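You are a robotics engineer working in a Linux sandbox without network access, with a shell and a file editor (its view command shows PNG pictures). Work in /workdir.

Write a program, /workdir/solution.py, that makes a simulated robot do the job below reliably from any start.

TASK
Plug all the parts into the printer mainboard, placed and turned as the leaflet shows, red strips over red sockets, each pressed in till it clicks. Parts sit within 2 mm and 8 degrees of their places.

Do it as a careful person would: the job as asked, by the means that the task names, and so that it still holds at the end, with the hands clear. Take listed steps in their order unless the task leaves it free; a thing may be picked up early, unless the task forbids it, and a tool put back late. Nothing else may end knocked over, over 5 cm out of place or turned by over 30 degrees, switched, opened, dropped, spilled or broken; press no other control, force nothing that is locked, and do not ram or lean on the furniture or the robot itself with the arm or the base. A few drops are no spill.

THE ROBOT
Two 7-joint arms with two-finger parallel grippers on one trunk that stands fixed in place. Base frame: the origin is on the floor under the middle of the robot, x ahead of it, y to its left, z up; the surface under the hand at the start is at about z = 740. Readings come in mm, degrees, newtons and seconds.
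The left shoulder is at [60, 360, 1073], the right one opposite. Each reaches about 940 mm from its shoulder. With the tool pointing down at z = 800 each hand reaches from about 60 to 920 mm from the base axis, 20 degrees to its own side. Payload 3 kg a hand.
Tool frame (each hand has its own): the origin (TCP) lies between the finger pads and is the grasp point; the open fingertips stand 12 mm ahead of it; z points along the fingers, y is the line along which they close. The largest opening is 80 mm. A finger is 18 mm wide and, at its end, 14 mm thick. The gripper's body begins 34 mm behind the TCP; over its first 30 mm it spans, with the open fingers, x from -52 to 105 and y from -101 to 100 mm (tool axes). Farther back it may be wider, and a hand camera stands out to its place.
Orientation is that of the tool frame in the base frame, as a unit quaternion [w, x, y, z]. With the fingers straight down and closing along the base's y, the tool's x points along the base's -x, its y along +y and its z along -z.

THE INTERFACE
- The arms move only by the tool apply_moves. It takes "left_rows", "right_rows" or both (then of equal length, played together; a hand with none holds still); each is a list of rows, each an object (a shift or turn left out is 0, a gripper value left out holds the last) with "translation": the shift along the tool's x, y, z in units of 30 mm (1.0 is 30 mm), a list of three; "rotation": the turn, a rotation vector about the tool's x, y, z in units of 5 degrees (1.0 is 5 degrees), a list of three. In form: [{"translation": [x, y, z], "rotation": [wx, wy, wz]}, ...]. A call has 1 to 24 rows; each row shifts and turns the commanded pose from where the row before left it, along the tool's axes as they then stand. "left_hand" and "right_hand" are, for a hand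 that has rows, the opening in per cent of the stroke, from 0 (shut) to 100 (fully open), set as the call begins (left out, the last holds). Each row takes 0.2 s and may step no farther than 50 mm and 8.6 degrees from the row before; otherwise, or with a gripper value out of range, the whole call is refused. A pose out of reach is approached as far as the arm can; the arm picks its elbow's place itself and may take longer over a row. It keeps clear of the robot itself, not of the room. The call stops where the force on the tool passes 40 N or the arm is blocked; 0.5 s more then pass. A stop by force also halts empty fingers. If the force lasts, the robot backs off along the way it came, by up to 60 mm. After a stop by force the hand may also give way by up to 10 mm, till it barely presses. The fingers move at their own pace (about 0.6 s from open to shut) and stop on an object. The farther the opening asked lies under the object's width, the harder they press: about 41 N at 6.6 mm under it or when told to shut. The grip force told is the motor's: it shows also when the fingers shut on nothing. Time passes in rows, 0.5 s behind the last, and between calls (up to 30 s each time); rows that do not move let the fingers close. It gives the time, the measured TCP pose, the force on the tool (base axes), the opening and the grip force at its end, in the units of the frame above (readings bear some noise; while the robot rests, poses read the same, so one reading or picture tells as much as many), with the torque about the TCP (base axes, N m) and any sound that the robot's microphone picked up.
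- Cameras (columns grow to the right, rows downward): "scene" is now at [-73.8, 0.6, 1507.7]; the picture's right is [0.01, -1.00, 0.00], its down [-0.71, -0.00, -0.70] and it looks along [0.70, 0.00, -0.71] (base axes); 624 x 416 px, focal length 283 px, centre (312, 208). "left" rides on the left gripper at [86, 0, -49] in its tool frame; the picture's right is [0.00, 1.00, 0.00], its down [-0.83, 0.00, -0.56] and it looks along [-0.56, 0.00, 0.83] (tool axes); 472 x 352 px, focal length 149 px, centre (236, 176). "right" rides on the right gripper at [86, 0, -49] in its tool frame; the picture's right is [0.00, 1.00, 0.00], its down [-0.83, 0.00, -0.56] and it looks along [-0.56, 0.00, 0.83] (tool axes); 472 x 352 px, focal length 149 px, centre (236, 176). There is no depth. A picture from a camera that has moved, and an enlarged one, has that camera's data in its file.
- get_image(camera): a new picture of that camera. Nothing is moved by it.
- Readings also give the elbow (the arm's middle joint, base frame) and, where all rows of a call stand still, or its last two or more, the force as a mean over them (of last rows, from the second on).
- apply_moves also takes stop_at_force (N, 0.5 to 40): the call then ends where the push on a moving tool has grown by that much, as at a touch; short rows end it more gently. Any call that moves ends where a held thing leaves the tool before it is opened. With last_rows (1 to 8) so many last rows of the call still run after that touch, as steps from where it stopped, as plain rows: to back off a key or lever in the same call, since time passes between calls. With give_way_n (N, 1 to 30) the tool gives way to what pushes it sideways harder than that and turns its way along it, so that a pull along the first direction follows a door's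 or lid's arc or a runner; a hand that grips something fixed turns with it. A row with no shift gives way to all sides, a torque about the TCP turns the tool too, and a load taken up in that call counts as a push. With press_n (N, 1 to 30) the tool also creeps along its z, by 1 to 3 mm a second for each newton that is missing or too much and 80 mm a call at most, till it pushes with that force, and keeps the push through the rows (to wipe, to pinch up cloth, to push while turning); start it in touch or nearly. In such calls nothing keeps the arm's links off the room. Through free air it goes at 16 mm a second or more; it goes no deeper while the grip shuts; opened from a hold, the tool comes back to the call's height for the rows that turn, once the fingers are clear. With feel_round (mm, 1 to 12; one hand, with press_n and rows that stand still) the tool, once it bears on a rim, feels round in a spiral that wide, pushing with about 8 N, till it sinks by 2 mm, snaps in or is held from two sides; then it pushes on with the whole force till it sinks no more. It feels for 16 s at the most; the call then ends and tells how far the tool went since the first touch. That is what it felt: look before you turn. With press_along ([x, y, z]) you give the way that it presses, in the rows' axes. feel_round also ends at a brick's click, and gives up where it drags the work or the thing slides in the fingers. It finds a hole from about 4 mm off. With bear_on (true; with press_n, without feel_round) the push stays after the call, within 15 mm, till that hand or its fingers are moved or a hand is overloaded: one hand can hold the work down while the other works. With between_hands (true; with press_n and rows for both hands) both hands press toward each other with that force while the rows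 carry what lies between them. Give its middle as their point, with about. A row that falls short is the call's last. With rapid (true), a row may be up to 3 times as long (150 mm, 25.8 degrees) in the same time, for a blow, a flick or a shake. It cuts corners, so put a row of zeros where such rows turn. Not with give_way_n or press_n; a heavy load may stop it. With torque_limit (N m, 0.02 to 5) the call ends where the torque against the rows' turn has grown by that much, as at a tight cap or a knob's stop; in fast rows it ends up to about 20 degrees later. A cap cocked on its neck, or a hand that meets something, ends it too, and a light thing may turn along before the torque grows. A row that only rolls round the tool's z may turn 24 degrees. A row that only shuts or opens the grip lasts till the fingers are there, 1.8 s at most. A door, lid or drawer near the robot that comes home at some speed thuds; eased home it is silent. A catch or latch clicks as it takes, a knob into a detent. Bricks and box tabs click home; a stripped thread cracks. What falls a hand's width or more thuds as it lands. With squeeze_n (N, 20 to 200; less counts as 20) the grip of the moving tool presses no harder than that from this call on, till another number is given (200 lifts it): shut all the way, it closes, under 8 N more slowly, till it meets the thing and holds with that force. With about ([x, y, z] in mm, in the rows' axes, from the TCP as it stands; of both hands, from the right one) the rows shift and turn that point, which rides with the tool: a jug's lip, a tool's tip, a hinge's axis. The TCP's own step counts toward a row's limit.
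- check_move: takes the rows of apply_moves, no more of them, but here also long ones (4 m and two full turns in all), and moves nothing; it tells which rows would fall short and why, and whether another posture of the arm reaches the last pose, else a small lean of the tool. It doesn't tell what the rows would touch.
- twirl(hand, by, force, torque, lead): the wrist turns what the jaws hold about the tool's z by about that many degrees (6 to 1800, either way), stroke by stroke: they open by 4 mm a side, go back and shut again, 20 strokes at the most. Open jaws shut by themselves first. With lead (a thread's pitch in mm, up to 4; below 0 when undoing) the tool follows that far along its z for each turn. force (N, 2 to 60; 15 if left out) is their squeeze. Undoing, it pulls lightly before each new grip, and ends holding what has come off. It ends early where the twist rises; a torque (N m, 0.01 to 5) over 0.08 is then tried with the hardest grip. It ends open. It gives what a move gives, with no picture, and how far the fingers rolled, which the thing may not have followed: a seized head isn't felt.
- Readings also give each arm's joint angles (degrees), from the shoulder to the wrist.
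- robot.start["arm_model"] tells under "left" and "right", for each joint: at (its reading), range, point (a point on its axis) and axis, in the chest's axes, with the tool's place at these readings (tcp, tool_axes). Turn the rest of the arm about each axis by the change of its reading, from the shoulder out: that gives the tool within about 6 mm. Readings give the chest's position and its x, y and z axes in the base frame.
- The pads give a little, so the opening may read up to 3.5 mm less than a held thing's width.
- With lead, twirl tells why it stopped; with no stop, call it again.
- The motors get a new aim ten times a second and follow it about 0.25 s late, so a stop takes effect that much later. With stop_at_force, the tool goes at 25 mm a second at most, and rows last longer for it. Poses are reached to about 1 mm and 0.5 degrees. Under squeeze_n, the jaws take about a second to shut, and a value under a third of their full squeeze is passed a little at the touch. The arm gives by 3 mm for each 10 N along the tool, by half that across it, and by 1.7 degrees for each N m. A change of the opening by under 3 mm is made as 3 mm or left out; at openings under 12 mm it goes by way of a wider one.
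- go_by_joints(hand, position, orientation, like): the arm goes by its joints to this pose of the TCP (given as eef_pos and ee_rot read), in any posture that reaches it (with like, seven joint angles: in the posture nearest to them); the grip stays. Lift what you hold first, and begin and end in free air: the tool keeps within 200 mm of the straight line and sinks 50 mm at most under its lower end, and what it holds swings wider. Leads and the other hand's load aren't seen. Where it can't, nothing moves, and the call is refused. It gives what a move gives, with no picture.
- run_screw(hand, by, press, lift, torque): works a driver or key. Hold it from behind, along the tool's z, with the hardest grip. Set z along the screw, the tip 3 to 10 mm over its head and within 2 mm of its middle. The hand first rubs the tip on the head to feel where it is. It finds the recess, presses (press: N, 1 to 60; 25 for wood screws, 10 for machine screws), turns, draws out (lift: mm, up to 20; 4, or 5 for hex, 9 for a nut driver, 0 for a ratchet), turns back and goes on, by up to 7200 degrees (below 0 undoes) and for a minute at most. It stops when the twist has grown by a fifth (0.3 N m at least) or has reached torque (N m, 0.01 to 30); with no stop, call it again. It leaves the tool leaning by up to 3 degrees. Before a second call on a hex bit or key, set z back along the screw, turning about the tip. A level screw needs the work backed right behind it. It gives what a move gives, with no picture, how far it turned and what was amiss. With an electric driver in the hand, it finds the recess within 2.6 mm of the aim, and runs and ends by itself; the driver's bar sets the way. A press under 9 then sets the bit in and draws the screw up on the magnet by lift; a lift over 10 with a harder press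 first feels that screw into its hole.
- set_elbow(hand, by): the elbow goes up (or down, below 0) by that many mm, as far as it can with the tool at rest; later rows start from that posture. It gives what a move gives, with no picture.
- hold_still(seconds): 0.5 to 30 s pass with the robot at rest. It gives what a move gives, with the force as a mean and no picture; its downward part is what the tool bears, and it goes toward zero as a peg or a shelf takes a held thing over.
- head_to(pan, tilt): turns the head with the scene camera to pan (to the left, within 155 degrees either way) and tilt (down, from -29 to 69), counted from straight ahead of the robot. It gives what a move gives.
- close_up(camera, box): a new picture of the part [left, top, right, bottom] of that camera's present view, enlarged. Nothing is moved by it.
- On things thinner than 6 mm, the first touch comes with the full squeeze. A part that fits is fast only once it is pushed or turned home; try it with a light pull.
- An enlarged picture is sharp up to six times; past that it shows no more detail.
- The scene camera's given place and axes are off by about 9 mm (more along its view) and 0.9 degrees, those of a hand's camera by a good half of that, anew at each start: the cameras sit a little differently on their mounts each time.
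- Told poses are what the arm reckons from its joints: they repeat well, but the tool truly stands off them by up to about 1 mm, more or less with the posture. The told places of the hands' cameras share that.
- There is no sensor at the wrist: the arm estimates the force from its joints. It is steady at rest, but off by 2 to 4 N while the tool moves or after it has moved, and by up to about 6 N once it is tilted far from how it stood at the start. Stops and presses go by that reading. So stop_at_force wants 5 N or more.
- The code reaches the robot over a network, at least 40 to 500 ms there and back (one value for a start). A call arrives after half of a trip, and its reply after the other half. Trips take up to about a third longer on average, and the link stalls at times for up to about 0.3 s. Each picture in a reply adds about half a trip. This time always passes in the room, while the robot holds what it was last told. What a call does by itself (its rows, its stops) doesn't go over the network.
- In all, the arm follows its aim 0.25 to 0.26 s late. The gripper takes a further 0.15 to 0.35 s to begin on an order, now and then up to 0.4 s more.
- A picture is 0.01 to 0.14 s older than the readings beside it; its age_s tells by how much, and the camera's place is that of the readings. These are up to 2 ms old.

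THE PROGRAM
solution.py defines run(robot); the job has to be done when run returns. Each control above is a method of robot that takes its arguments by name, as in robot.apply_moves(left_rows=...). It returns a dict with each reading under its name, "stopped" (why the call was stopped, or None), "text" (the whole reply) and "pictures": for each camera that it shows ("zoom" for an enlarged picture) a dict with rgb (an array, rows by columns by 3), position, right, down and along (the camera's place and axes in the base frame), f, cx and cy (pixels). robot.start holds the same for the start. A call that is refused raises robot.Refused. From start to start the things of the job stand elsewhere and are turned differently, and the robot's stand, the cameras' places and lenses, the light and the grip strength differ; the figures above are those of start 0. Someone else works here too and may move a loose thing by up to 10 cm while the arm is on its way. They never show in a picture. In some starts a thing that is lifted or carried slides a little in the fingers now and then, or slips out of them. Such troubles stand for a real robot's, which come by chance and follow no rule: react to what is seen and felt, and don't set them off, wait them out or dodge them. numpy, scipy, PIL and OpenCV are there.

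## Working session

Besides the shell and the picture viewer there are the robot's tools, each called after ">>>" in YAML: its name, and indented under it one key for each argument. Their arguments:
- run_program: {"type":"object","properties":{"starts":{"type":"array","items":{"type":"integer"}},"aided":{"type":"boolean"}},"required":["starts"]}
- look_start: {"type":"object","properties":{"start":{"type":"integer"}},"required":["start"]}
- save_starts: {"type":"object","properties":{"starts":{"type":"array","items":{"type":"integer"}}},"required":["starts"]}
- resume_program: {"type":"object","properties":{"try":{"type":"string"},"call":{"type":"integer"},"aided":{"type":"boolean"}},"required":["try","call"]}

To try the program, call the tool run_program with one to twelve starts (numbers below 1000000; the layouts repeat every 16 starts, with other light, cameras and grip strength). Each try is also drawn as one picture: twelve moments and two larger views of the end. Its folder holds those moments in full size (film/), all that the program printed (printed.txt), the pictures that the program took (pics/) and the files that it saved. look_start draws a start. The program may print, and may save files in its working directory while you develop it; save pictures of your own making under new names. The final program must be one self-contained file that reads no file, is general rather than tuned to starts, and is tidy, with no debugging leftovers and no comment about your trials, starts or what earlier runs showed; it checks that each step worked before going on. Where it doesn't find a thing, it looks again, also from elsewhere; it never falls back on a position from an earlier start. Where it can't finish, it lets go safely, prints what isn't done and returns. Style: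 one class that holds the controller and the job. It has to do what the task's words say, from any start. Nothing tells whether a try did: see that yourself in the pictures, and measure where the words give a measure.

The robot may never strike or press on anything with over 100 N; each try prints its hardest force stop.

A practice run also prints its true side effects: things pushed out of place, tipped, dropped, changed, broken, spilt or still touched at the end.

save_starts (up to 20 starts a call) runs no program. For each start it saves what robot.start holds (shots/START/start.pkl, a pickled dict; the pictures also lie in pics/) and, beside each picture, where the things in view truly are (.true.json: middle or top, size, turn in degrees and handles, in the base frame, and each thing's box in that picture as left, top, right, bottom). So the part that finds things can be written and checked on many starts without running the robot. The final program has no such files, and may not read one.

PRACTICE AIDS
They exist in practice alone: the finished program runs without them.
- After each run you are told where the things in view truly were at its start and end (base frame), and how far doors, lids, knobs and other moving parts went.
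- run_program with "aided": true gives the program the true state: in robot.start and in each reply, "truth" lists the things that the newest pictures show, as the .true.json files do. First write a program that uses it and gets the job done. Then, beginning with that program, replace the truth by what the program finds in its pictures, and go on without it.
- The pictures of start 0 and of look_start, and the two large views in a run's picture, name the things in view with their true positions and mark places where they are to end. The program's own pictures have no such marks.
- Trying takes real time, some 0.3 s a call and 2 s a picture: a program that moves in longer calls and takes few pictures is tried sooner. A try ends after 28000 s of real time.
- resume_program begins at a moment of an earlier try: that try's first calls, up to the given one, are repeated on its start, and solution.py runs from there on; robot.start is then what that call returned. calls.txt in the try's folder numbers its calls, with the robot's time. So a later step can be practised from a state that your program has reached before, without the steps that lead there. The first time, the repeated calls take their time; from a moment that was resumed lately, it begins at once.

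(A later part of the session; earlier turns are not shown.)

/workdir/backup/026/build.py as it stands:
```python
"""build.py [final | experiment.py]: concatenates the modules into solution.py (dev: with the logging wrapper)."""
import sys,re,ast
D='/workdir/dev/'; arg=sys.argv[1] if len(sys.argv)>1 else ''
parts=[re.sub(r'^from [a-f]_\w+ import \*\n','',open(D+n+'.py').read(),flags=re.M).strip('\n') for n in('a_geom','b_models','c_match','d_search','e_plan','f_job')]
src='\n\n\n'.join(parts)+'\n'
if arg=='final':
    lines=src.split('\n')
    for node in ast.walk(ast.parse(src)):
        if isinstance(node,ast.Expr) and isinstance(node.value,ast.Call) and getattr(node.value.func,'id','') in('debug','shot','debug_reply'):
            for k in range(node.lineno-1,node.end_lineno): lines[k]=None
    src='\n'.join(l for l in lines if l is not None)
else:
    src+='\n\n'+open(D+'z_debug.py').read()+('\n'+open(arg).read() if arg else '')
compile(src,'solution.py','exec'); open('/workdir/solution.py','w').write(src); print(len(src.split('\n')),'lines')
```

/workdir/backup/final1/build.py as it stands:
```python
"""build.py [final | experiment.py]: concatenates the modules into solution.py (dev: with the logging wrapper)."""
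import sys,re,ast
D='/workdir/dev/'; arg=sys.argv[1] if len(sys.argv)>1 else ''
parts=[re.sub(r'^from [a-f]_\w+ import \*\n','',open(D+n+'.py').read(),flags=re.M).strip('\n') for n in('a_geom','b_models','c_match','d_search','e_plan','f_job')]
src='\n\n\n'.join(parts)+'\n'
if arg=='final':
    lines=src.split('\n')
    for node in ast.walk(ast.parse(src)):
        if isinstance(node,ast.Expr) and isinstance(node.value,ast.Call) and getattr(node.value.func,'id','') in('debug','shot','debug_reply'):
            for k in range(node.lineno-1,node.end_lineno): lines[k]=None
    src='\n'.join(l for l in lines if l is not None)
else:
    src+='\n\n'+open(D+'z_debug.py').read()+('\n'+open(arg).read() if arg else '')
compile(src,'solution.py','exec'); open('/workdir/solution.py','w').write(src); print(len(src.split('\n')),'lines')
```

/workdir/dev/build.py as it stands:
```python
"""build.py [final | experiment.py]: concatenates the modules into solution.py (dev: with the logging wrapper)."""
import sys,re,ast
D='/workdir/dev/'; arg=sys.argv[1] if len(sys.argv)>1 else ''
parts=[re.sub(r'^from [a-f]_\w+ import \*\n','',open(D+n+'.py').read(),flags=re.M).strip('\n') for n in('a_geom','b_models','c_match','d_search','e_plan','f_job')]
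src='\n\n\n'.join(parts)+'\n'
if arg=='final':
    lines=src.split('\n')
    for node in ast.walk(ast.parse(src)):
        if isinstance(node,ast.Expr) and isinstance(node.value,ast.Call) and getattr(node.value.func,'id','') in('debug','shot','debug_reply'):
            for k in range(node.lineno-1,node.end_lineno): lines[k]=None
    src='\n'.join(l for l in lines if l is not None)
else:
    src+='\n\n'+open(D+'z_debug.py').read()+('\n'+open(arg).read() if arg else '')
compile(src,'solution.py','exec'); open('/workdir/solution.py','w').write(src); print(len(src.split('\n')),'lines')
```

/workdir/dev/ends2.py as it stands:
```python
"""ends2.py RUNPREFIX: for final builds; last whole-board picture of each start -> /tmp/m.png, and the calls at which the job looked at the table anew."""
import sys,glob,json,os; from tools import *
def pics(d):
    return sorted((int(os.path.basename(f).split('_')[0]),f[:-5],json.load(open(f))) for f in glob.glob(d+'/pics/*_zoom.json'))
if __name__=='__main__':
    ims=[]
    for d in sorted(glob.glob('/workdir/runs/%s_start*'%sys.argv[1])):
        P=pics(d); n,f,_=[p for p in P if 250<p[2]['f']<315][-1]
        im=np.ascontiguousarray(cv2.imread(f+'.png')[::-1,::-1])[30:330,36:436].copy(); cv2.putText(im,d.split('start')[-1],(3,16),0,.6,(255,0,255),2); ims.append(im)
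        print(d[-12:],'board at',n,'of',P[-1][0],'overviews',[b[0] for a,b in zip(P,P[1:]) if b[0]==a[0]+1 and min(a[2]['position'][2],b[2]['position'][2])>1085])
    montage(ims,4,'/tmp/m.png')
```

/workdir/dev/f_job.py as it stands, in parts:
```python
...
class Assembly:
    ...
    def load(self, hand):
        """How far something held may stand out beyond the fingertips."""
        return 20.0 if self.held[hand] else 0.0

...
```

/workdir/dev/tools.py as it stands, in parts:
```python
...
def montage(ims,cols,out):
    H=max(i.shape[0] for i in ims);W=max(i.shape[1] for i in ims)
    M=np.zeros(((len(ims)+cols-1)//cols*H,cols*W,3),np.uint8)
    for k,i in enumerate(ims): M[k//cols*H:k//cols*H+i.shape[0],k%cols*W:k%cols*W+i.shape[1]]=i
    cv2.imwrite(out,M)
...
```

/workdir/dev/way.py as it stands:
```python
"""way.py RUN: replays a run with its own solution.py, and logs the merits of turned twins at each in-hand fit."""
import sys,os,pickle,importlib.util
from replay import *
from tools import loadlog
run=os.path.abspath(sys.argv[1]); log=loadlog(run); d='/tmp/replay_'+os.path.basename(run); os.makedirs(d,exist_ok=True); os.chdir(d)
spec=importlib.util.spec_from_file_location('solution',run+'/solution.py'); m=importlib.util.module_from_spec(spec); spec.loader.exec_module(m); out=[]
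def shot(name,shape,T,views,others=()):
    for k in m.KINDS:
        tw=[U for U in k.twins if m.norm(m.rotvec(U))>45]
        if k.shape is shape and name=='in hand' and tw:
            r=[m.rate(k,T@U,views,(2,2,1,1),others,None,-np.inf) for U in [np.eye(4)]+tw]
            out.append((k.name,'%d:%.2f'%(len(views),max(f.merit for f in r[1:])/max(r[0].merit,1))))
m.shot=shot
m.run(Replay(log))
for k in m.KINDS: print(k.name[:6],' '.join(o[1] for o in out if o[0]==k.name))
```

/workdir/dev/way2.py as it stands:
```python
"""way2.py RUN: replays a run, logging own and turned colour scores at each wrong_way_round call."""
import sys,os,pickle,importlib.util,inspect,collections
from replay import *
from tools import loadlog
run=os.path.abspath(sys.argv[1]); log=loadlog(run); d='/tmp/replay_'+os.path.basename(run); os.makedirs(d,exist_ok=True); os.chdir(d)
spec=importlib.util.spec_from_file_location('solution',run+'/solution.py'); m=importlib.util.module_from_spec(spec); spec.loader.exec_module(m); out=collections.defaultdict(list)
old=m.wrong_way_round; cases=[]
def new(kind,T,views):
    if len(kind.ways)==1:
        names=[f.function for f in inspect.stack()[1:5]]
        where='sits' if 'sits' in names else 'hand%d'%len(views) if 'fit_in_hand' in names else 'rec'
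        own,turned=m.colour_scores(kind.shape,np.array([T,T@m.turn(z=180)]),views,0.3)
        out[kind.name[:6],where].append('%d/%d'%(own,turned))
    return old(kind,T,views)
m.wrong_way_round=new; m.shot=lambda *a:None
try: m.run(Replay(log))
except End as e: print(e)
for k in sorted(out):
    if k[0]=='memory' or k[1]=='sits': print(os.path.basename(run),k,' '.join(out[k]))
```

```bash
cd /workdir; ls -la runs/004_start1/pics | grep png | head -40; head -30 dev/textset.py | cut -c1-200; head -20 dev/showtext.py | cut -c1-200; ls -la dev/textset.py dev/showtext.py dev/way.py dev/way2.py; ls *.png 2>/dev/null | head -30; ls /tmp/*.png | head -40
```

```text
-rw-r--r-- 1 agent agent 241244 Jan  1  1970 000_left.png
-rw-r--r-- 1 agent agent 313314 Jan  1  1970 000_right.png
-rw-r--r-- 1 agent agent 406919 Jan  1  1970 000_scene.png
-rw-r--r-- 1 agent agent 301198 Jan  1  1970 005_right.png
-rw-r--r-- 1 agent agent 271299 Jan  1  1970 006_zoom.png
-rw-r--r-- 1 agent agent 289365 Jan  1  1970 007_zoom.png
-rw-r--r-- 1 agent agent 287314 Jan  1  1970 008_zoom.png
-rw-r--r-- 1 agent agent 282308 Jan  1  1970 009_zoom.png
-rw-r--r-- 1 agent agent 283399 Jan  1  1970 010_zoom.png
-rw-r--r-- 1 agent agent 301605 Jan  1  1970 011_zoom.png
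-rw-r--r-- 1 agent agent 284875 Jan  1  1970 012_zoom.png
-rw-r--r-- 1 agent agent 302188 Jan  1  1970 013_zoom.png
-rw-r--r-- 1 agent agent 273404 Jan  1  1970 017_right.png
-rw-r--r-- 1 agent agent 272000 Jan  1  1970 018_zoom.png
-rw-r--r-- 1 agent agent 257191 Jan  1  1970 019_zoom.png
-rw-r--r-- 1 agent agent 258220 Jan  1  1970 020_zoom.png
-rw-r--r-- 1 agent agent 258514 Jan  1  1970 021_zoom.png
-rw-r--r-- 1 agent agent 252430 Jan  1  1970 022_zoom.png
-rw-r--r-- 1 agent agent 253039 Jan  1  1970 023_zoom.png
-rw-r--r-- 1 agent agent 249790 Jan  1  1970 024_zoom.png
-rw-r--r-- 1 agent agent 265997 Jan  1  1970 026_zoom.png
-rw-r--r-- 1 agent agent 262882 Jan  1  1970 027_zoom.png
-rw-r--r-- 1 agent agent 271570 Jan  1  1970 029_zoom.png
-rw-r--r-- 1 agent agent 260468 Jan  1  1970 030_zoom.png
-rw-r--r-- 1 agent agent 255480 Jan  1  1970 031_zoom.png
-rw-r--r-- 1 agent agent 262618 Jan  1  1970 032_zoom.png
"""Fits the relay and fuses of the dataset and saves their poses with the views: /tmp/textset.pkl"""
from tools import *
from offline import *
out=[]
for s in range(32,44):
    D=loaddata(s)
    for p in D['parts']:
        t=p['truth']; name=t['name']
        if 'fuse' not in name and 'relay' not in name: continue
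        mid=np.array(t['centre'],float); fits=[]
        for kind in ([RELAY] if 'relay' in name else FUSES):
            if colour_map(p['views'][0],kind.colour)[116:236,176:296].sum()<300: continue
            fits.append(recognise(kind,search(kind,mid,p['views'],8),p['views'],[]))
        if not fits: continue
        f=best_of(fits); out.append(dict(s=s,kind=f.kind.name,pose=f.pose,share=f.share,truth=t,views=[Record(rgb=v.rgb.astype('u1'),lens=v.lens,camera=v.camera) for v in p['views']]))
pickle.dump(out,open('/tmp/textset.pkl','wb')); print(len(out))
from tools import *
from offline import *
S=pickle.load(open('/tmp/textset.pkl','rb')); ims=[]
for e in S:
    kind=K[e['kind']]
    for v in e['views']:
        v.rgb=v.rgb.astype('u1')
        c=apply(e['pose'],(0,0,kind.top)); cos=unit(v.camera[:3,3]-c)@e['pose'][:3,2]
        if cos>0.3:
            x,y=np.meshgrid(np.arange(-11,11,.2),np.arange(11,-11,-.2)); P=project(v,apply(e['pose'],np.stack([x,y,0*x+kind.top],-1))).astype('f4')
            im=cv2.remap(v.rgb,P,None,cv2.INTER_LINEAR)[:,:,::-1].copy(); cv2.putText(im,'%d %.1f'%(e['s'],cos),(1,10),0,.35,(255,255,255),1); ims.append((e['kind'],im))
ims=[i for k in ('heater relay','yellow fuse','blue fuse','red fuse') for i in [m for n,m in ims if n==k][:10]]
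montage(ims,10,'/tmp/m.png')
a=cv2.imread('/tmp/m.png'); L=[cv2.imread('../runs/004_start1/pics/%03d_zoom.png'%k)[::-1,::-1] for k in (18,19)]
b=np.hstack(L); b=cv2.copyMakeBorder(b,0,0,0,a.shape[1]-b.shape[1],0); cv2.imwrite('/tmp/m2.png',np.vstack([a,b]))
-rw-r--r-- 1 agent agent  981 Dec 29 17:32 dev/showtext.py
-rw-r--r-- 1 agent agent  881 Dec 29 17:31 dev/textset.py
-rw-r--r-- 1 agent agent  963 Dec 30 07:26 dev/way.py
-rw-r--r-- 1 agent agent 1139 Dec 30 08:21 dev/way2.py
/tmp/a.png
/tmp/b.png
/tmp/c.png
/tmp/m.png
/tmp/m2.png
```

```bash
cd /workdir; python3 - <<'EOF'
import cv2,numpy as np
L=[cv2.imread('runs/004_start1/pics/%03d_zoom.png'%k)[::-1,::-1] for k in (18,19,20,21,22,23)]
cv2.imwrite('/tmp/m.png',np.vstack([np.hstack(L[:3]),np.hstack(L[3:])]))
EOF
ls shots/1/pics shots/1; python3 -c "
import json;d=json.load(open('shots/1/pics/000_scene.true.json'));print(json.dumps(d)[:2500])"
```

```text
shots/1:
pics
start.pkl

shots/1/pics:
000_left.json
000_left.png
000_left.true.json
000_right.json
000_right.png
000_right.true.json
000_scene.json
000_scene.png
000_scene.true.json
{"time_s": 0.0, "things": [{"name": "printer mainboard", "centre": [600.0, 50.0, 752.0], "size": [196.0, 126.0, 24.0], "yaw": -90.0, "tilt": 0, "foot_top_z": [740.0, 764.0], "box": [307, 195, 356, 224]}, {"name": "stepper driver", "centre": [721.0, 103.0, 747.0], "size": [16.0, 20.0, 22.0], "yaw": 90.0, "tilt": 105, "foot_top_z": [737.0, 758.0]}, {"name": "stepper driver", "centre": [663.0, -190.0, 757.0], "size": [16.0, 20.0, 22.0], "yaw": 90.0, "tilt": 0, "foot_top_z": [746.0, 768.0]}, {"name": "stepper driver", "centre": [486.0, -58.0, 747.0], "size": [16.0, 20.0, 22.0], "yaw": 129.0, "tilt": 105, "foot_top_z": [737.0, 758.0]}, {"name": "stepper driver", "centre": [712.0, -37.0, 747.0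], "size": [16.0, 20.0, 22.0], "yaw": 125.0, "tilt": 105, "foot_top_z": [737.0, 758.0]}, {"name": "stepper driver", "centre": [587.0, -190.0, 757.0], "size": [16.0, 20.0, 22.0], "yaw": -90.0, "tilt": 0, "foot_top_z": [746.0, 768.0]}, {"name": "wireless module", "centre": [652.0, -365.0, 747.0], "size": [26.0, 34.0, 13.0], "yaw": 40.0, "tilt": 0, "foot_top_z": [740.0, 753.0], "box": [428, 209, 438, 217]}, {"name": "heater relay", "centre": [759.0, 357.0, 748.0], "size": [16.0, 20.0, 22.0], "yaw": -156.0, "tilt": 90, "foot_top_z": [740.0, 755.0]}, {"name": "memory card", "centre": [585.0, 228.0, 760.0], "size": [24.0, 2.0, 32.0], "yaw": -90.0, "tilt": 0, "foot_top_z": [744.0, 776.0]}, {"name": "terminal block", "centre": [735.0, 172.0, 746.0], "size": [20.0, 13.0, 24.0], "yaw": -101.0, "tilt": 90, "foot_top_z": [740.0, 753.0]}, {"name": "terminal block", "centre": [721.0, 439.0, 746.0], "size": [20.0, 13.0, 24.0], "yaw": -87.0, "tilt": 90, "foot_top_z": [740.0, 753.0]}, {"name": "blade fuse", "centre": [487.0, 158.0, 742.0], "size": [19.0, 6.0, 19.0], "yaw": 174.0, "tilt": 87, "foot_top_z": [739.0, 746.0]}, {"name": "blade fuse", "centre": [465.0, 477.0, 742.0], "size": [19.0, 6.0, 19.0], "yaw": 3.0, "tilt": 87, "foot_top_z": [739.0, 746.0]}, {"name": "driver tray", "centre": [625.0, -190.0, 746.0], "size": [200.0, 160.0, 12.0], "yaw": -90.0, "tilt": 0, "foot_top_z": [740.0, 752.0], "box": [365, 196, 417, 231]}, {"name": "fuse tray", "centre": [625.0, 290.0, 748.0], "size": [200.0, 160.0, 16.0], "yaw": -90.0, "tilt": 0, "foot_top_z": [740.0, 756.0], "box": [251, 183, 305, 215]}, {"name": "leaflet", "centre": [886.0, 72.0, 873.0], "size": [420.0, 193.0, 265.0], "yaw": -84.0, "tilt": 0, "foot_top_z": [740.0, 1005.0], "box": [291, 111, 387, 183]}]}
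```

View /tmp/m.png

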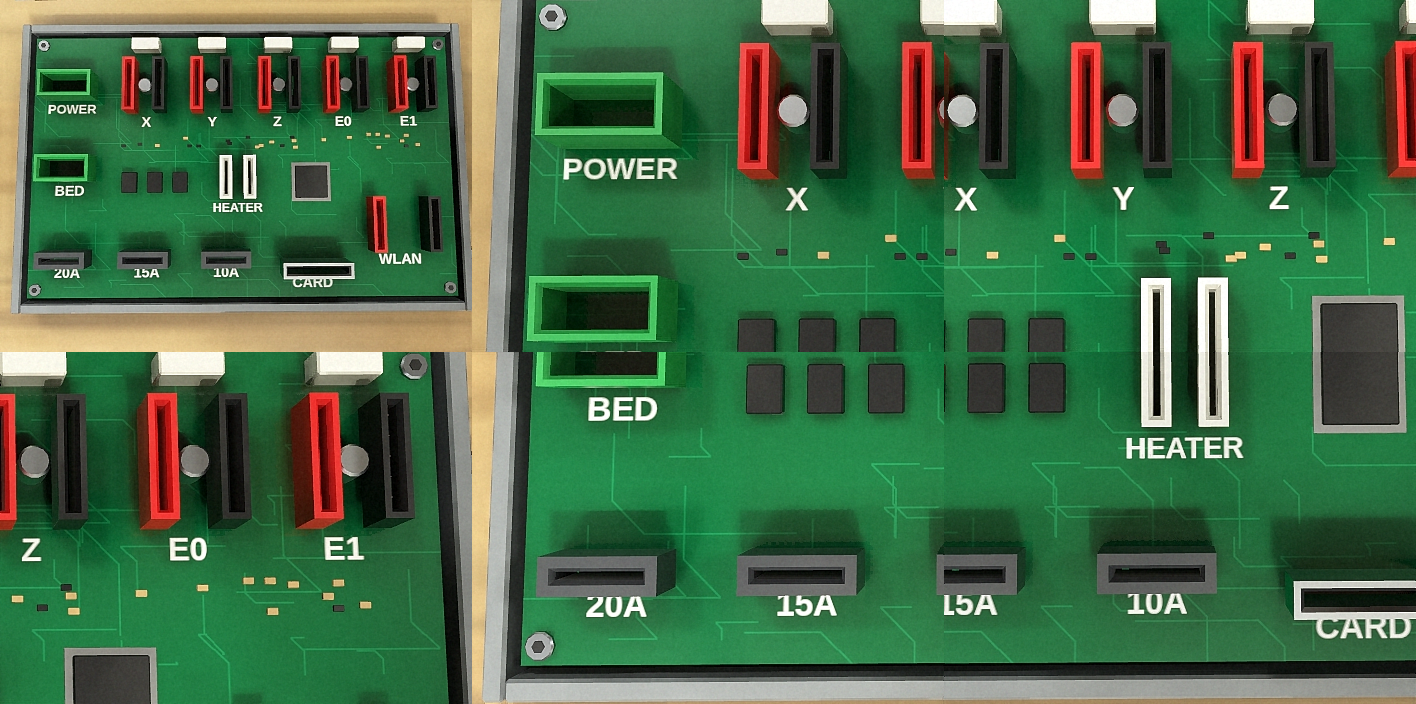

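```bash
cd /workdir; python3 - <<'EOF'
import cv2,numpy as np
L=[cv2.imread('runs/004_start1/pics/%03d_zoom.png'%k)[::-1,::-1] for k in (6,7,8,9,10,11,12,13)]
L.append(L[0]*0)
cv2.imwrite('/tmp/m.png',np.vstack([np.hstack(L[:3]),np.hstack(L[3:6]),np.hstack(L[6:9])]))
EOF
```

```text
(no output)
```

View /tmp/m.png

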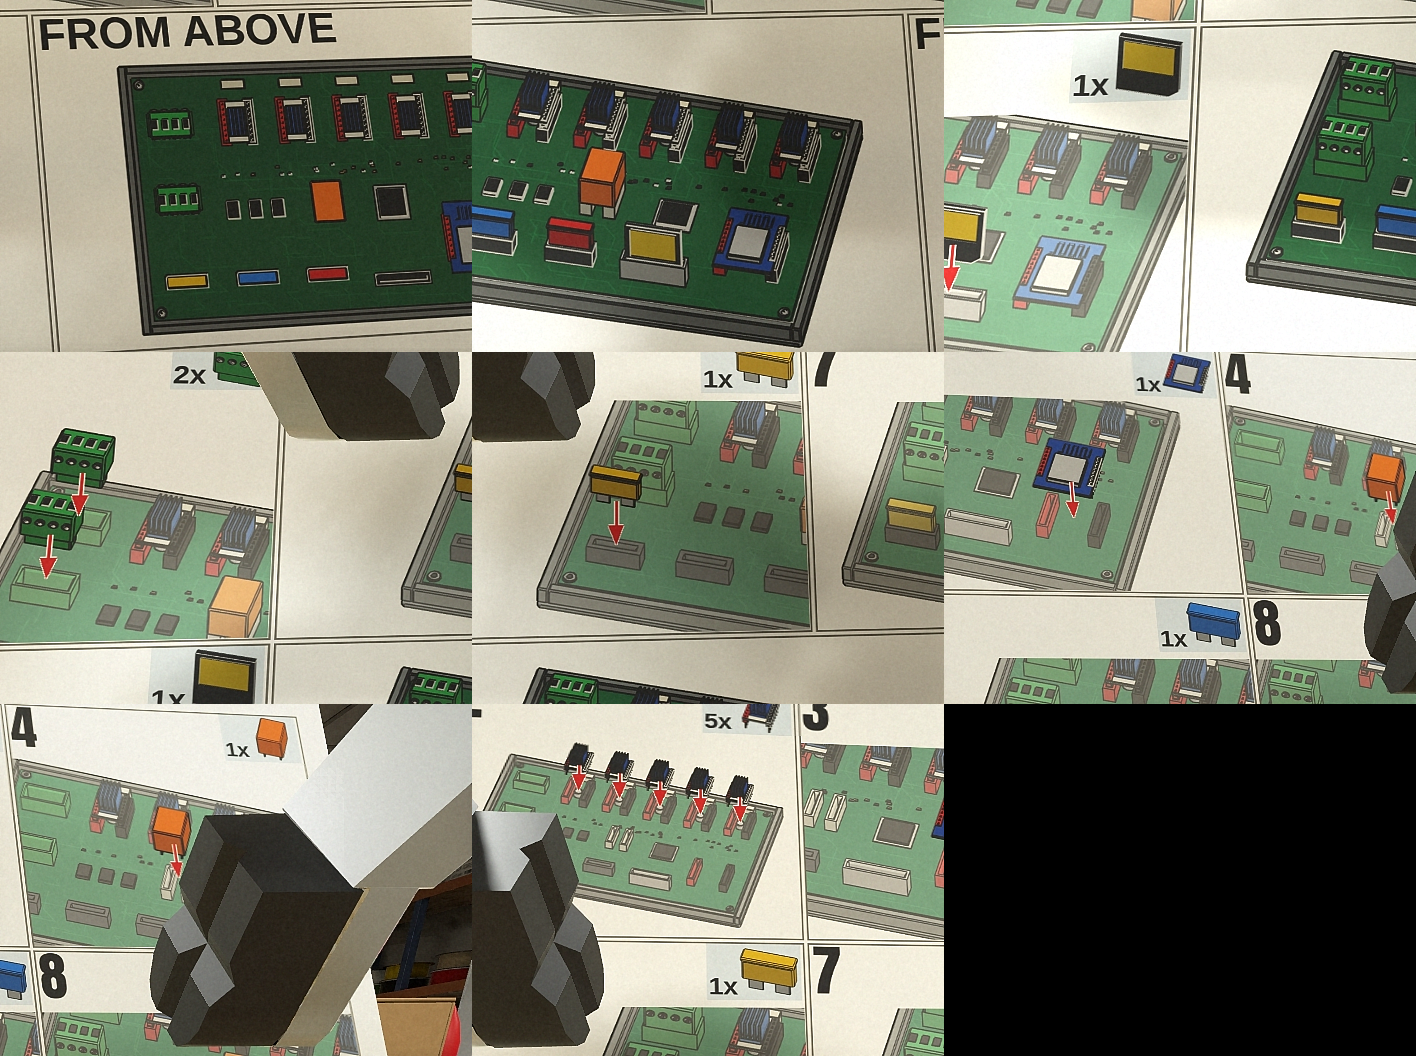

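```bash
cd /workdir; python3 dev/build.py final; md5sum solution.py; diff backup/final1/solution.py solution.py; awk 'length>120' solution.py | wc -l; grep -n -i "debug\|shot(\|open(\|pickle\|truth\|start [0-9]\|trial" solution.py | head; python3 -m pyflakes solution.py 2>&1 | head -5; python3 -c "import ast;ast.parse(open('solution.py').read());print('parses')"; mkdir -p backup/final2 && cp solution.py dev/*.py backup/final2/
```

```text
2033 lines
1ead44b294152add30e03ef5ff068cc4  solution.py
1601c1601,1604
<         """The grasps, each with its hand, that the arms reach and the surroundings allow; the best first."""
---
>         """The grasps, each with its hand, that the arms reach and the surroundings allow; the best first.
> 
>         Shutting along the relay's pins is a last resort, since a pad can wedge between them.
>         """
1612c1615
<                          - 3 * failures)
---
>                          - 3 * failures - 6 * (part.kind is RELAY) * grasp.tool[2, 1] ** 2)
0
python3.13: No module named pyflakes
parses
```

>>> run_program:
  starts: [162,163,164,165,166,167,168,169]

```text
start 162: the program ran to its end; ended at 1808 s after 1110 calls; force stops 0; side effects: none; picture: runs/031_start162/film.png
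truly, at the start (base frame, mm): printer mainboard middle [578.0, 3.0, 752.0], turned -97.0 degrees; stepper driver middle [813.0, -305.0, 747.0], turned -142.0 degrees; stepper driver middle [663.0, -240.0, 757.0], turned 90.0 degrees; stepper driver middle [386.0, -245.0, 747.0], turned 175.0 degrees; stepper driver middle [461.0, -220.0, 747.0], turned 71.0 degrees; stepper driver middle [587.0, -240.0, 757.0], turned -90.0 degrees; wireless module middle [728.0, -119.0, 747.0], turned 15.0 degrees; heater relay middle [574.0, 229.0, 753.0], turned 16.0 degrees; memory card middle [608.0, 179.0, 760.0], turned -83.0 degrees; terminal block middle [880.0, 227.0, 746.0], turned -57.0 degrees; terminal block middle [707.0, 224.0, 752.0], turned -124.0 degrees; blade fuse middle [723.0, 109.0, 742.0], turned 39.0 degrees; blade fuse middle [638.0, 277.0, 756.0], turned -83.0 degrees; blade fuse middle [824.0, 248.0, 742.0], turned -18.0 degrees; fuse tray middle [640.0, 246.0, 748.0], turned -83.0 degrees; driver tray middle [625.0, -240.0, 746.0], turned -90.0 degrees
truly, at the end (base frame, mm): printer mainboard middle [577.0, 8.0, 752.0], turned -96.0 degrees; stepper driver middle [603.0, -69.0, 766.0], turned -96.0 degrees; stepper driver middle [612.0, 17.0, 766.0], turned -96.0 degrees; stepper driver middle [609.0, -12.0, 766.0], turned -96.0 degrees; stepper driver middle [606.0, -41.0, 766.0], turned -96.0 degrees; stepper driver middle [615.0, 46.0, 766.0], turned -96.0 degrees; wireless module middle [544.0, -57.0, 761.0], turned -96.0 degrees; heater relay middle [571.0, 10.0, 765.0], turned -96.0 degrees; memory card middle [530.0, -18.0, 769.0], turned -96.0 degrees; terminal block middle [583.0, 83.0, 766.0], turned -96.0 degrees; terminal block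 middle [619.0, 79.0, 766.0], turned -96.0 degrees; blade fuse middle [545.0, 87.0, 764.0], turned 83.0 degrees; blade fuse middle [541.0, 53.0, 764.0], turned -96.0 degrees; blade fuse middle [538.0, 19.0, 764.0], turned -96.0 degrees; fuse tray middle [640.0, 246.0, 748.0], turned -83.0 degrees; driver tray middle [626.0, -240.0, 746.0], turned -90.0 degrees
All parts are plugged in.

start 163: the program ran to its end; ended at 1809 s after 1286 calls; force stops 0; side effects: none; picture: runs/031_start163/film.png
truly, at the start (base frame, mm): printer mainboard middle [614.0, 61.0, 752.0], turned -88.0 degrees; stepper driver middle [718.0, -50.0, 747.0], turned 25.0 degrees; stepper driver middle [663.0, -190.0, 757.0], turned 90.0 degrees; stepper driver middle [805.0, -173.0, 747.0], turned 116.0 degrees; stepper driver middle [480.0, -145.0, 747.0], turned -45.0 degrees; stepper driver middle [587.0, -190.0, 757.0], turned -90.0 degrees; wireless module middle [751.0, -285.0, 747.0], turned -5.0 degrees; heater relay middle [724.0, 397.0, 748.0], turned 173.0 degrees; memory card middle [576.0, 219.0, 760.0], turned -92.0 degrees; terminal block middle [471.0, 242.0, 746.0], turned 115.0 degrees; terminal block middle [429.0, 298.0, 746.0], turned -154.0 degrees; blade fuse middle [456.0, -73.0, 742.0], turned 122.0 degrees; driver tray middle [625.0, -190.0, 746.0], turned -90.0 degrees; fuse tray middle [618.0, 280.0, 748.0], turned -92.0 degrees; leaflet middle [861.0, 71.0, 873.0], turned -94.0 degrees
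truly, at the end (base frame, mm): printer mainboard middle [615.0, 62.0, 752.0], turned -88.0 degrees; stepper driver middle [650.0, 47.0, 766.0], turned -88.0 degrees; stepper driver middle [649.0, 76.0, 766.0], turned -88.0 degrees; stepper driver middle [651.0, 18.0, 766.0], turned -88.0 degrees; stepper driver middle [652.0, -11.0, 766.0], turned -88.0 degrees; stepper driver middle [648.0, 105.0, 766.0], turned -88.0 degrees; wireless module middle [592.0, -7.0, 761.0], turned -88.0 degrees; heater relay middle [609.0, 64.0, 765.0], turned 92.0 degrees; memory card middle [573.0, 30.0, 769.0], turned -88.0 degrees; terminal block middle [646.0, 138.0, 766.0], turned 92.0 degrees; terminal block middle [610.0, 137.0, 766.0], turned 92.0 degrees; blade fuse middle [572.0, 135.0, 764.0], turned 92.0 degrees; fuse tray middle [618.0, 280.0, 748.0], turned -92.0 degrees; driver tray middle [625.0, -190.0, 746.0], turned -90.0 degrees
All parts are plugged in.

start 164: the program ran to its end; ended at 1404 s after 1047 calls; force stops 0; side effects: none; picture: runs/031_start164/film.png
truly, at the start (base frame, mm): printer mainboard middle [629.0, 40.0, 752.0], turned -100.0 degrees; stepper driver middle [665.0, -106.0, 752.0], turned -113.0 degrees; stepper driver middle [713.0, -190.0, 757.0], turned 90.0 degrees; stepper driver middle [844.0, -265.0, 747.0], turned -128.0 degrees; stepper driver middle [677.0, -336.0, 747.0], turned -105.0 degrees; stepper driver middle [637.0, -190.0, 757.0], turned -90.0 degrees; wireless module middle [579.0, -280.0, 747.0], turned -175.0 degrees; heater relay middle [778.0, 43.0, 748.0], turned -58.0 degrees; memory card middle [635.0, 228.0, 760.0], turned -90.0 degrees; terminal block middle [504.0, 270.0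, 746.0], turned -66.0 degrees; terminal block middle [860.0, 312.0, 746.0], turned 77.0 degrees; blade fuse middle [755.0, 131.0, 742.0], turned 33.0 degrees; blade fuse middle [677.0, 321.0, 756.0], turned -90.0 degrees; blade fuse middle [489.0, 175.0, 742.0], turned 148.0 degrees; driver tray middle [675.0, -190.0, 746.0], turned -90.0 degrees; fuse tray middle [675.0, 290.0, 748.0], turned -90.0 degrees
truly, at the end (base frame, mm): printer mainboard middle [629.0, 42.0, 752.0], turned -100.0 degrees; stepper driver middle [654.0, -8.0, 766.0], turned -100.0 degrees; stepper driver middle [665.0, 49.0, 766.0], turned -100.0 degrees; stepper driver middle [649.0, -37.0, 766.0], turned -100.0 degrees; stepper driver middle [660.0, 20.0, 766.0], turned -100.0 degrees; stepper driver middle [670.0, 77.0, 766.0], turned -100.0 degrees; wireless module middle [591.0, -20.0, 761.0], turned -100.0 degrees; heater relay middle [623.0, 45.0, 765.0], turned -100.0 degrees; memory card middle [580.0, 20.0, 768.0], turned -100.0 degrees; terminal block middle [675.0, 110.0, 766.0], turned -100.0 degrees; terminal block middle [640.0, 116.0, 766.0], turned 80.0 degrees; blade fuse middle [603.0, 123.0, 764.0], turned -100.0 degrees; blade fuse middle [597.0, 89.0, 764.0], turned -100.0 degrees; blade fuse middle [591.0, 56.0, 764.0], turned 81.0 degrees; fuse tray middle [674.0, 290.0, 748.0], turned -90.0 degrees; driver tray middle [676.0, -190.0, 746.0], turned -90.0 degrees
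All parts are plugged in.

start 165: the program ran to its end; ended at 1779 s after 1036 calls; force stops 1, the hardest at 49 N; side effects: none; picture: runs/031_start165/film.png
truly, at the start (base frame, mm): printer mainboard middle [716.0, 17.0, 752.0], turned -99.0 degrees; stepper driver middle [834.0, 3.0, 747.0], turned 111.0 degrees; stepper driver middle [787.0, -374.0, 747.0], turned -65.0 degrees; stepper driver middle [725.0, -122.0, 747.0], turned 70.0 degrees; wireless module middle [803.0, -280.0, 751.0], turned -4.0 degrees; heater relay middle [863.0, 229.0, 752.0], turned -2.0 degrees; memory card middle [735.0, 178.0, 760.0], turned -90.0 degrees; terminal block middle [643.0, 156.0, 746.0], turned 89.0 degrees; terminal block middle [907.0, 368.0, 746.0], turned -95.0 degrees; driver tray middle [775.0, -240.0, 746.0], turned -90.0 degrees
truly, at the end (base frame, mm): printer mainboard middle [717.0, 17.0, 752.0], turned -99.0 degrees; stepper driver middle [739.0, -62.0, 766.0], turned -99.0 degrees; stepper driver middle [748.0, -5.0, 766.0], turned -99.0 degrees; stepper driver middle [753.0, 24.0, 766.0], turned -99.0 degrees; stepper driver middle [744.0, -33.0, 766.0], turned -99.0 degrees; wireless module middle [681.0, -47.0, 761.0], turned -99.0 degrees; memory card middle [669.0, -6.0, 768.0], turned -99.0 degrees; terminal block middle [762.0, 85.0, 766.0], turned 81.0 degrees; driver tray middle [776.0, -241.0, 746.0], turned -90.0 degrees; fuse tray middle [775.0, 236.0, 748.0], turned -91.0 degrees
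All parts are plugged in.

start 166: the program ran to its end; ended at 1545 s after 1065 calls; force stops 1, the hardest at 40 N; side effects: none; picture: runs/031_start166/film.png
truly, at the start (base frame, mm): printer mainboard middle [632.0, 38.0, 752.0], turned -89.0 degrees; stepper driver middle [811.0, -313.0, 747.0], turned -88.0 degrees; stepper driver middle [713.0, -190.0, 757.0], turned 90.0 degrees; stepper driver middle [485.0, -197.0, 747.0], turned 173.0 degrees; stepper driver middle [683.0, -267.0, 751.0], turned 24.0 degrees; stepper driver middle [637.0, -190.0, 757.0], turned -90.0 degrees; wireless module middle [432.0, 35.0, 747.0], turned -176.0 degrees; heater relay middle [661.0, 164.0, 748.0], turned -5.0 degrees; memory card middle [635.0, 228.0, 760.0], turned -90.0 degrees; terminal block middle [913.0, 317.0, 746.0], turned -119.0 degrees; terminal block middle [734.0, 477.0, 746.0], turned -13.0 degrees; blade fuse middle [484.0, 233.0, 742.0], turned -91.0 degrees; blade fuse middle [466.0, 161.0, 742.0], turned 77.0 degrees; driver tray middle [675.0, -190.0, 746.0], turned -90.0 degrees; fuse tray middle [675.0, 290.0, 748.0], turned -90.0 degrees; leaflet middle [927.0, 15.0, 873.0], turned -91.0 degrees
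truly, at the end (base frame, mm): printer mainboard middle [625.0, 23.0, 752.0], turned -85.0 degrees; stepper driver middle [661.0, 10.0, 766.0], turned -85.0 degrees; stepper driver middle [658.0, 39.0, 766.0], turned -85.0 degrees; stepper driver middle [663.0, -19.0, 766.0], turned -85.0 degrees; stepper driver middle [666.0, -48.0, 766.0], turned -85.0 degrees; stepper driver middle [655.0, 68.0, 766.0], turned -85.0 degrees; wireless module middle [606.0, -47.0, 761.0], turned -85.0 degrees; heater relay middle [619.0, 24.0, 765.0], turned 95.0 degrees; memory card middle [584.0, -11.0, 768.0], turned -85.0 degrees; terminal block middle [617.0, 97.0, 766.0], turned -85.0 degrees; terminal block middle [652.0, 100.0, 766.0], turned -85.0 degrees; blade fuse middle [579.0, 94.0, 764.0], turned -84.0 degrees; blade fuse middle [585.0, 26.0, 764.0], turned 96.0 degrees; fuse tray middle [674.0, 285.0, 748.0], turned -90.0 degrees; driver tray middle [675.0, -190.0, 746.0], turned -90.0 degrees
All parts are plugged in.

start 167: the program ran to its end; ended at 1713 s after 1081 calls; force stops 0; side effects: none; picture: runs/031_start167/film.png
truly, at the start (base frame, mm): printer mainboard middle [601.0, 28.0, 752.0], turned -86.0 degrees; stepper driver middle [600.0, -105.0, 751.0], turned 8.0 degrees; stepper driver middle [663.0, -190.0, 757.0], turned 90.0 degrees; stepper driver middle [732.0, -11.0, 747.0], turned 95.0 degrees; stepper driver middle [479.0, -15.0, 747.0], turned -30.0 degrees; stepper driver middle [587.0, -190.0, 757.0], turned -90.0 degrees; wireless module middle [482.0, -178.0, 747.0], turned 130.0 degrees; heater relay middle [748.0, 273.0, 748.0], turned 118.0 degrees; memory card middle [585.0, 228.0, 760.0],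 turned -90.0 degrees; terminal block middle [616.0, 366.0, 750.0], turned -109.0 degrees; terminal block middle [685.0, 322.0, 750.0], turned -56.0 degrees; blade fuse middle [729.0, 142.0, 742.0], turned -105.0 degrees; blade fuse middle [627.0, 321.0, 756.0], turned -90.0 degrees; blade fuse middle [688.0, 188.0, 750.0], turned -36.0 degrees; fuse tray middle [625.0, 290.0, 748.0], turned -90.0 degrees; driver tray middle [625.0, -190.0, 746.0], turned -90.0 degrees
truly, at the end (base frame, mm): printer mainboard middle [601.0, 29.0, 752.0], turned -86.0 degrees; stepper driver middle [638.0, -13.0, 766.0], turned -86.0 degrees; stepper driver middle [640.0, -42.0, 766.0], turned -86.0 degrees; stepper driver middle [636.0, 16.0, 766.0], turned -86.0 degrees; wireless module middle [580.0, -40.0, 761.0], turned -86.0 degrees; heater relay middle [595.0, 31.0, 765.0], turned -86.0 degrees; memory card middle [559.0, -4.0, 769.0], turned -85.0 degrees; terminal block middle [630.0, 107.0, 766.0], turned -86.0 degrees; terminal block middle [594.0, 104.0, 766.0], turned 94.0 degrees; blade fuse middle [556.0, 102.0, 764.0], turned 94.0 degrees; blade fuse middle [558.0, 67.0, 764.0], turned -87.0 degrees; blade fuse middle [561.0, 34.0, 764.0], turned 94.0 degrees; fuse tray middle [632.0, 285.0, 748.0], turned -89.0 degrees; driver tray middle [625.0, -189.0, 746.0], turned -90.0 degrees
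All parts are plugged in.

start 168: the program ran to its end; ended at 1585 s after 1052 calls; force stops 1, the hardest at 40 N; side effects: none; picture: runs/031_start168/film.png
truly, at the start (base frame, mm): printer mainboard middle [642.0, -3.0, 752.0], turned -91.0 degrees; stepper driver middle [526.0, -344.0, 747.0], turned 151.0 degrees; stepper driver middle [713.0, -240.0, 757.0], turned 90.0 degrees; stepper driver middle [812.0, -314.0, 747.0], turned -119.0 degrees; stepper driver middle [611.0, -281.0, 752.0], turned -43.0 degrees; stepper driver middle [637.0, -240.0, 757.0], turned -90.0 degrees; wireless module middle [668.0, -414.0, 747.0], turned 56.0 degrees; heater relay middle [742.0, 300.0, 753.0], turned 161.0 degrees; memory card middle [635.0, 178.0, 760.0], turned -90.0 degrees; terminal block middle [574.0, 392.0, 746.0], turned 43.0 degrees; terminal block middle [827.0, 337.0, 746.0], turned -134.0 degrees; blade fuse middle [565.0, 283.0, 742.0], turned -90.0 degrees; blade fuse middle [677.0, 271.0, 756.0], turned -90.0 degrees; blade fuse middle [750.0, 53.0, 742.0], turned -56.0 degrees; fuse tray middle [675.0, 240.0, 748.0], turned -90.0 degrees; driver tray middle [675.0, -240.0, 746.0], turned -90.0 degrees
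truly, at the end (base frame, mm): printer mainboard middle [641.0, -4.0, 752.0], turned -90.0 degrees; stepper driver middle [675.0, -20.0, 766.0], turned -90.0 degrees; stepper driver middle [675.0, 9.0, 766.0], turned -90.0 degrees; stepper driver middle [675.0, -49.0, 766.0], turned -90.0 degrees; stepper driver middle [675.0, -78.0, 766.0], turned -90.0 degrees; stepper driver middle [675.0, 38.0, 766.0], turned -90.0 degrees; wireless module middle [615.0, -72.0, 762.0], turned -89.0 degrees; heater relay middle [635.0, -2.0, 765.0], turned -90.0 degrees; memory card middle [597.0, -34.0, 768.0], turned -91.0 degrees; terminal block middle [675.0, 71.0, 766.0], turned 90.0 degrees; terminal block middle [639.0, 71.0, 766.0], turned 90.0 degrees; blade fuse middle [601.0, 71.0, 764.0], turned 89.0 degrees; blade fuse middle [601.0, 37.0, 764.0], turned -90.0 degrees; blade fuse middle [601.0, 4.0, 764.0], turned 90.0 degrees; fuse tray middle [675.0, 240.0, 748.0], turned -90.0 degrees; driver tray middle [675.0, -240.0, 746.0], turned -90.0 degrees
All parts are plugged in.

start 169: the program ran to its end; ended at 1725 s after 1182 calls; force stops 0; side effects: none; picture: runs/031_start169/film.png
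truly, at the start (base frame, mm): printer mainboard middle [596.0, -11.0, 752.0], turned -81.0 degrees; stepper driver middle [704.0, -398.0, 747.0], turned 163.0 degrees; stepper driver middle [662.0, -242.0, 757.0], turned 88.0 degrees; stepper driver middle [708.0, -56.0, 747.0], turned 128.0 degrees; stepper driver middle [424.0, 44.0, 747.0], turned -131.0 degrees; stepper driver middle [586.0, -240.0, 757.0], turned -92.0 degrees; wireless module middle [873.0, -264.0, 747.0], turned -83.0 degrees; heater relay middle [674.0, 275.0, 752.0], turned 63.0 degrees; memory card middle [585.0, 178.0, 760.0], turned -90.0 degrees; terminal block middle [411.0, 184.0, 746.0], turned -147.0 degrees; terminal block middle [777.0, 253.0, 746.0], turned 124.0 degrees; blade fuse middle [533.0, 391.0, 742.0], turned 144.0 degrees; blade fuse middle [627.0, 271.0, 756.0], turned -90.0 degrees; blade fuse middle [736.0, 144.0, 742.0], turned 33.0 degrees; driver tray middle [624.0, -241.0, 746.0], turned -92.0 degrees; fuse tray middle [625.0, 240.0, 748.0], turned -90.0 degrees
truly, at the end (base frame, mm): printer mainboard middle [595.0, -10.0, 752.0], turned -81.0 degrees; stepper driver middle [626.0, 8.0, 766.0], turned -81.0 degrees; stepper driver middle [636.0, -49.0, 766.0], turned -81.0 degrees; stepper driver middle [640.0, -78.0, 766.0], turned -81.0 degrees; wireless module middle [580.0, -81.0, 761.0], turned -80.0 degrees; heater relay middle [589.0, -9.0, 765.0], turned 99.0 degrees; memory card middle [556.0, -47.0, 768.0], turned -81.0 degrees; terminal block middle [617.0, 69.0, 766.0], turned 99.0 degrees; terminal block middle [581.0, 64.0, 766.0], turned 99.0 degrees; blade fuse middle [544.0, 58.0, 764.0], turned -80.0 degrees; blade fuse middle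 [549.0, 24.0, 764.0], turned -81.0 degrees; blade fuse middle [554.0, -9.0, 764.0], turned 100.0 degrees; driver tray middle [625.0, -241.0, 746.0], turned -92.0 degrees; fuse tray middle [625.0, 240.0, 748.0], turned -90.0 degrees
All parts are plugged in.
```

```bash
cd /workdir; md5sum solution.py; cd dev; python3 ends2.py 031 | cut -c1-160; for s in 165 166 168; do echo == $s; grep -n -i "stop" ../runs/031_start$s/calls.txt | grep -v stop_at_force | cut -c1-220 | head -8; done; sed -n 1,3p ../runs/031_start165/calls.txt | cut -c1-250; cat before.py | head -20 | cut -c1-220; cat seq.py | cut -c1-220
```

```text
1ead44b294152add30e03ef5ff068cc4  solution.py
031_start162 board at 1145 of 1176 overviews [752]
031_start163 board at 1322 of 1351 overviews [6, 272, 479, 812, 933, 1093]
031_start164 board at 1077 of 1106 overviews [6, 648]
031_start165 board at 1071 of 1100 overviews [7]
031_start166 board at 1099 of 1128 overviews [7, 590]
031_start167 board at 1117 of 1147 overviews [7, 894, 1048]
031_start168 board at 1086 of 1116 overviews [320]
031_start169 board at 1217 of 1247 overviews [6, 269, 570, 939]
== 165
== 166
== 168
1 3.4 s apply_moves
2 3.8 s close_up
3 4.8 s close_up
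"""before.py RUNPREFIX: for final builds; the last pictures before each new look at the table, and the first close looks after -> /tmp/m.png"""
from ends2 import *
ims=[]
for d in sorted(glob.glob('/workdir/runs/%s_start*'%sys.argv[1])):
    P=pics(d)
    for i in [i for i,(a,b) in enumerate(zip(P,P[1:])) if b[0]==a[0]+1 and min(a[2]['position'][2],b[2]['position'][2])>1085][1:]:
        after=[p for p in P[i+2:] if p[2]['f']>600][:2]
        for n,f,_ in P[i-3:i]+after:
            im=cv2.resize(np.ascontiguousarray(cv2.imread(f+'.png')[::-1,::-1]),None,fx=.6,fy=.6,interpolation=cv2.INTER_AREA); cv2.putText(im,'%s: %d'%(d.split('start')[-1],n),(3,16),0,.55,(255,0,255),2); ims.append(im)
montage(ims,5,'/tmp/m.png')
"""seq.py RUN a b [step]: for final builds; the pictures between these numbers -> /tmp/m.png"""
from ends2 import *
P=[p for p in pics(sys.argv[1]) if int(sys.argv[2])<=p[0]<=int(sys.argv[3])][::int(sys.argv[4]) if len(sys.argv)>4 else 1][:42]; ims=[]
for n,f,j in P:
    im=cv2.resize(np.ascontiguousarray(cv2.imread(f+'.png')[::-1,::-1]),None,fx=.45,fy=.45,interpolation=cv2.INTER_AREA); cv2.putText(im,'%d'%n,(3,14),0,.5,(255,0,255),2); ims.append(im)
montage(ims,7,'/tmp/m.png')
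```

View /tmp/m.png

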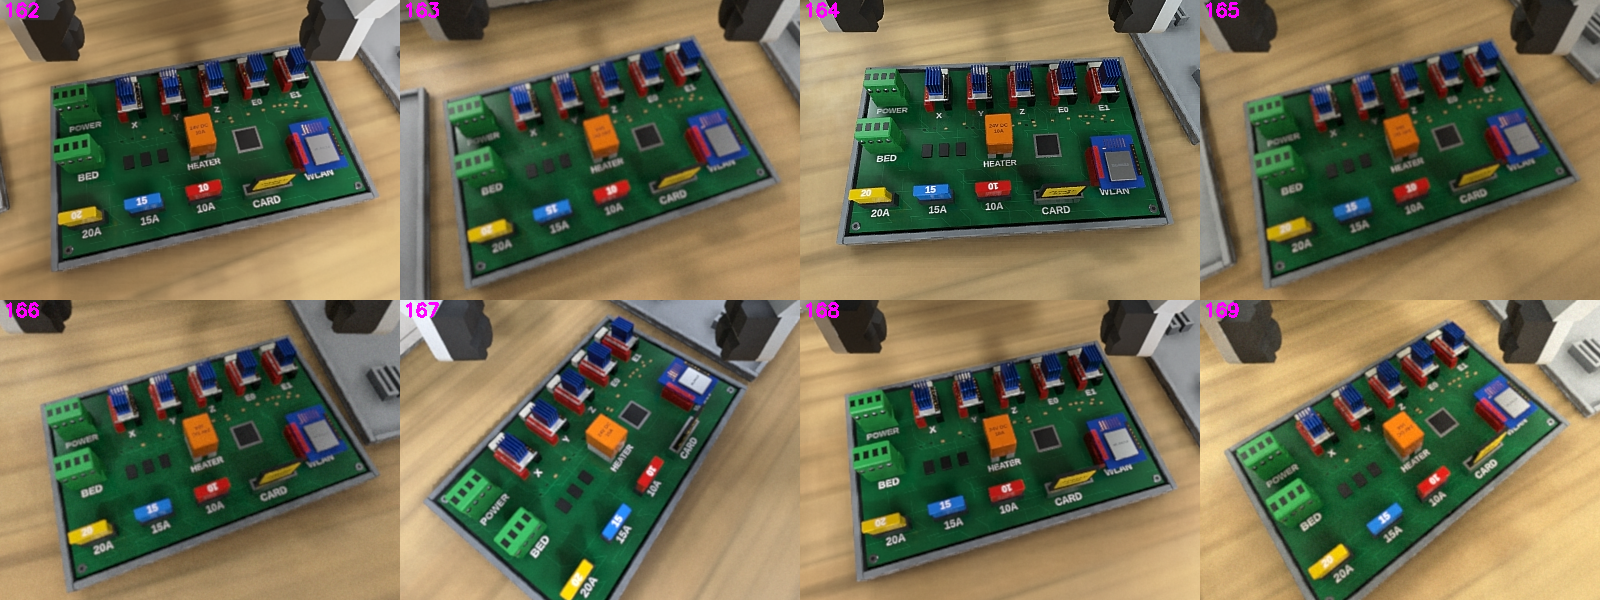

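```bash
cd /workdir/dev; cat > before.py <<'EOF'
"""before.py RUNPREFIX [first count]: for final builds; the last pictures before each new look at the table, and the first close looks after -> /tmp/m.png"""
from ends2 import *
rows=[]
for d in sorted(glob.glob('/workdir/runs/%s_start*'%sys.argv[1])):
    P=pics(d)
    for i in [i for i,(a,b) in enumerate(zip(P,P[1:])) if b[0]==a[0]+1 and a[0]>20 and min(a[2]['position'][2],b[2]['position'][2])>1070 and abs(a[2]['position'][1]-b[2]['position'][1])>200]:
        after=[p for p in P[i+2:] if p[2]['f']>600][:2]; row=[]
        for n,f,_ in P[i-3:i]+after:
            im=cv2.resize(np.ascontiguousarray(cv2.imread(f+'.png')[::-1,::-1]),None,fx=.55,fy=.55,interpolation=cv2.INTER_AREA); cv2.putText(im,'%s: %d'%(d.split('start')[-1],n),(3,16),0,.55,(255,0,255),2); row.append(im)
        rows.append(row+[row[0]*0]*(5-len(row))); print(d[-3:],P[i][0],end='; ')
a,n=(int(sys.argv[2]),int(sys.argv[3])) if len(sys.argv)>2 else (0,99)
montage([im for r in rows[a:a+n] for im in r],5,'/tmp/m.png')
EOF
python3 before.py 031 0 7; cp /tmp/m.png /tmp/a.png; python3 before.py 031 7 8 >/dev/null; cp /tmp/m.png /tmp/b.png
```

```text
162 751; 163 271; 163 478; 163 811; 163 932; 163 1092; 164 647; 166 589; 167 893; 167 1047; 168 319; 169 268; 169 569; 169 938; 
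```

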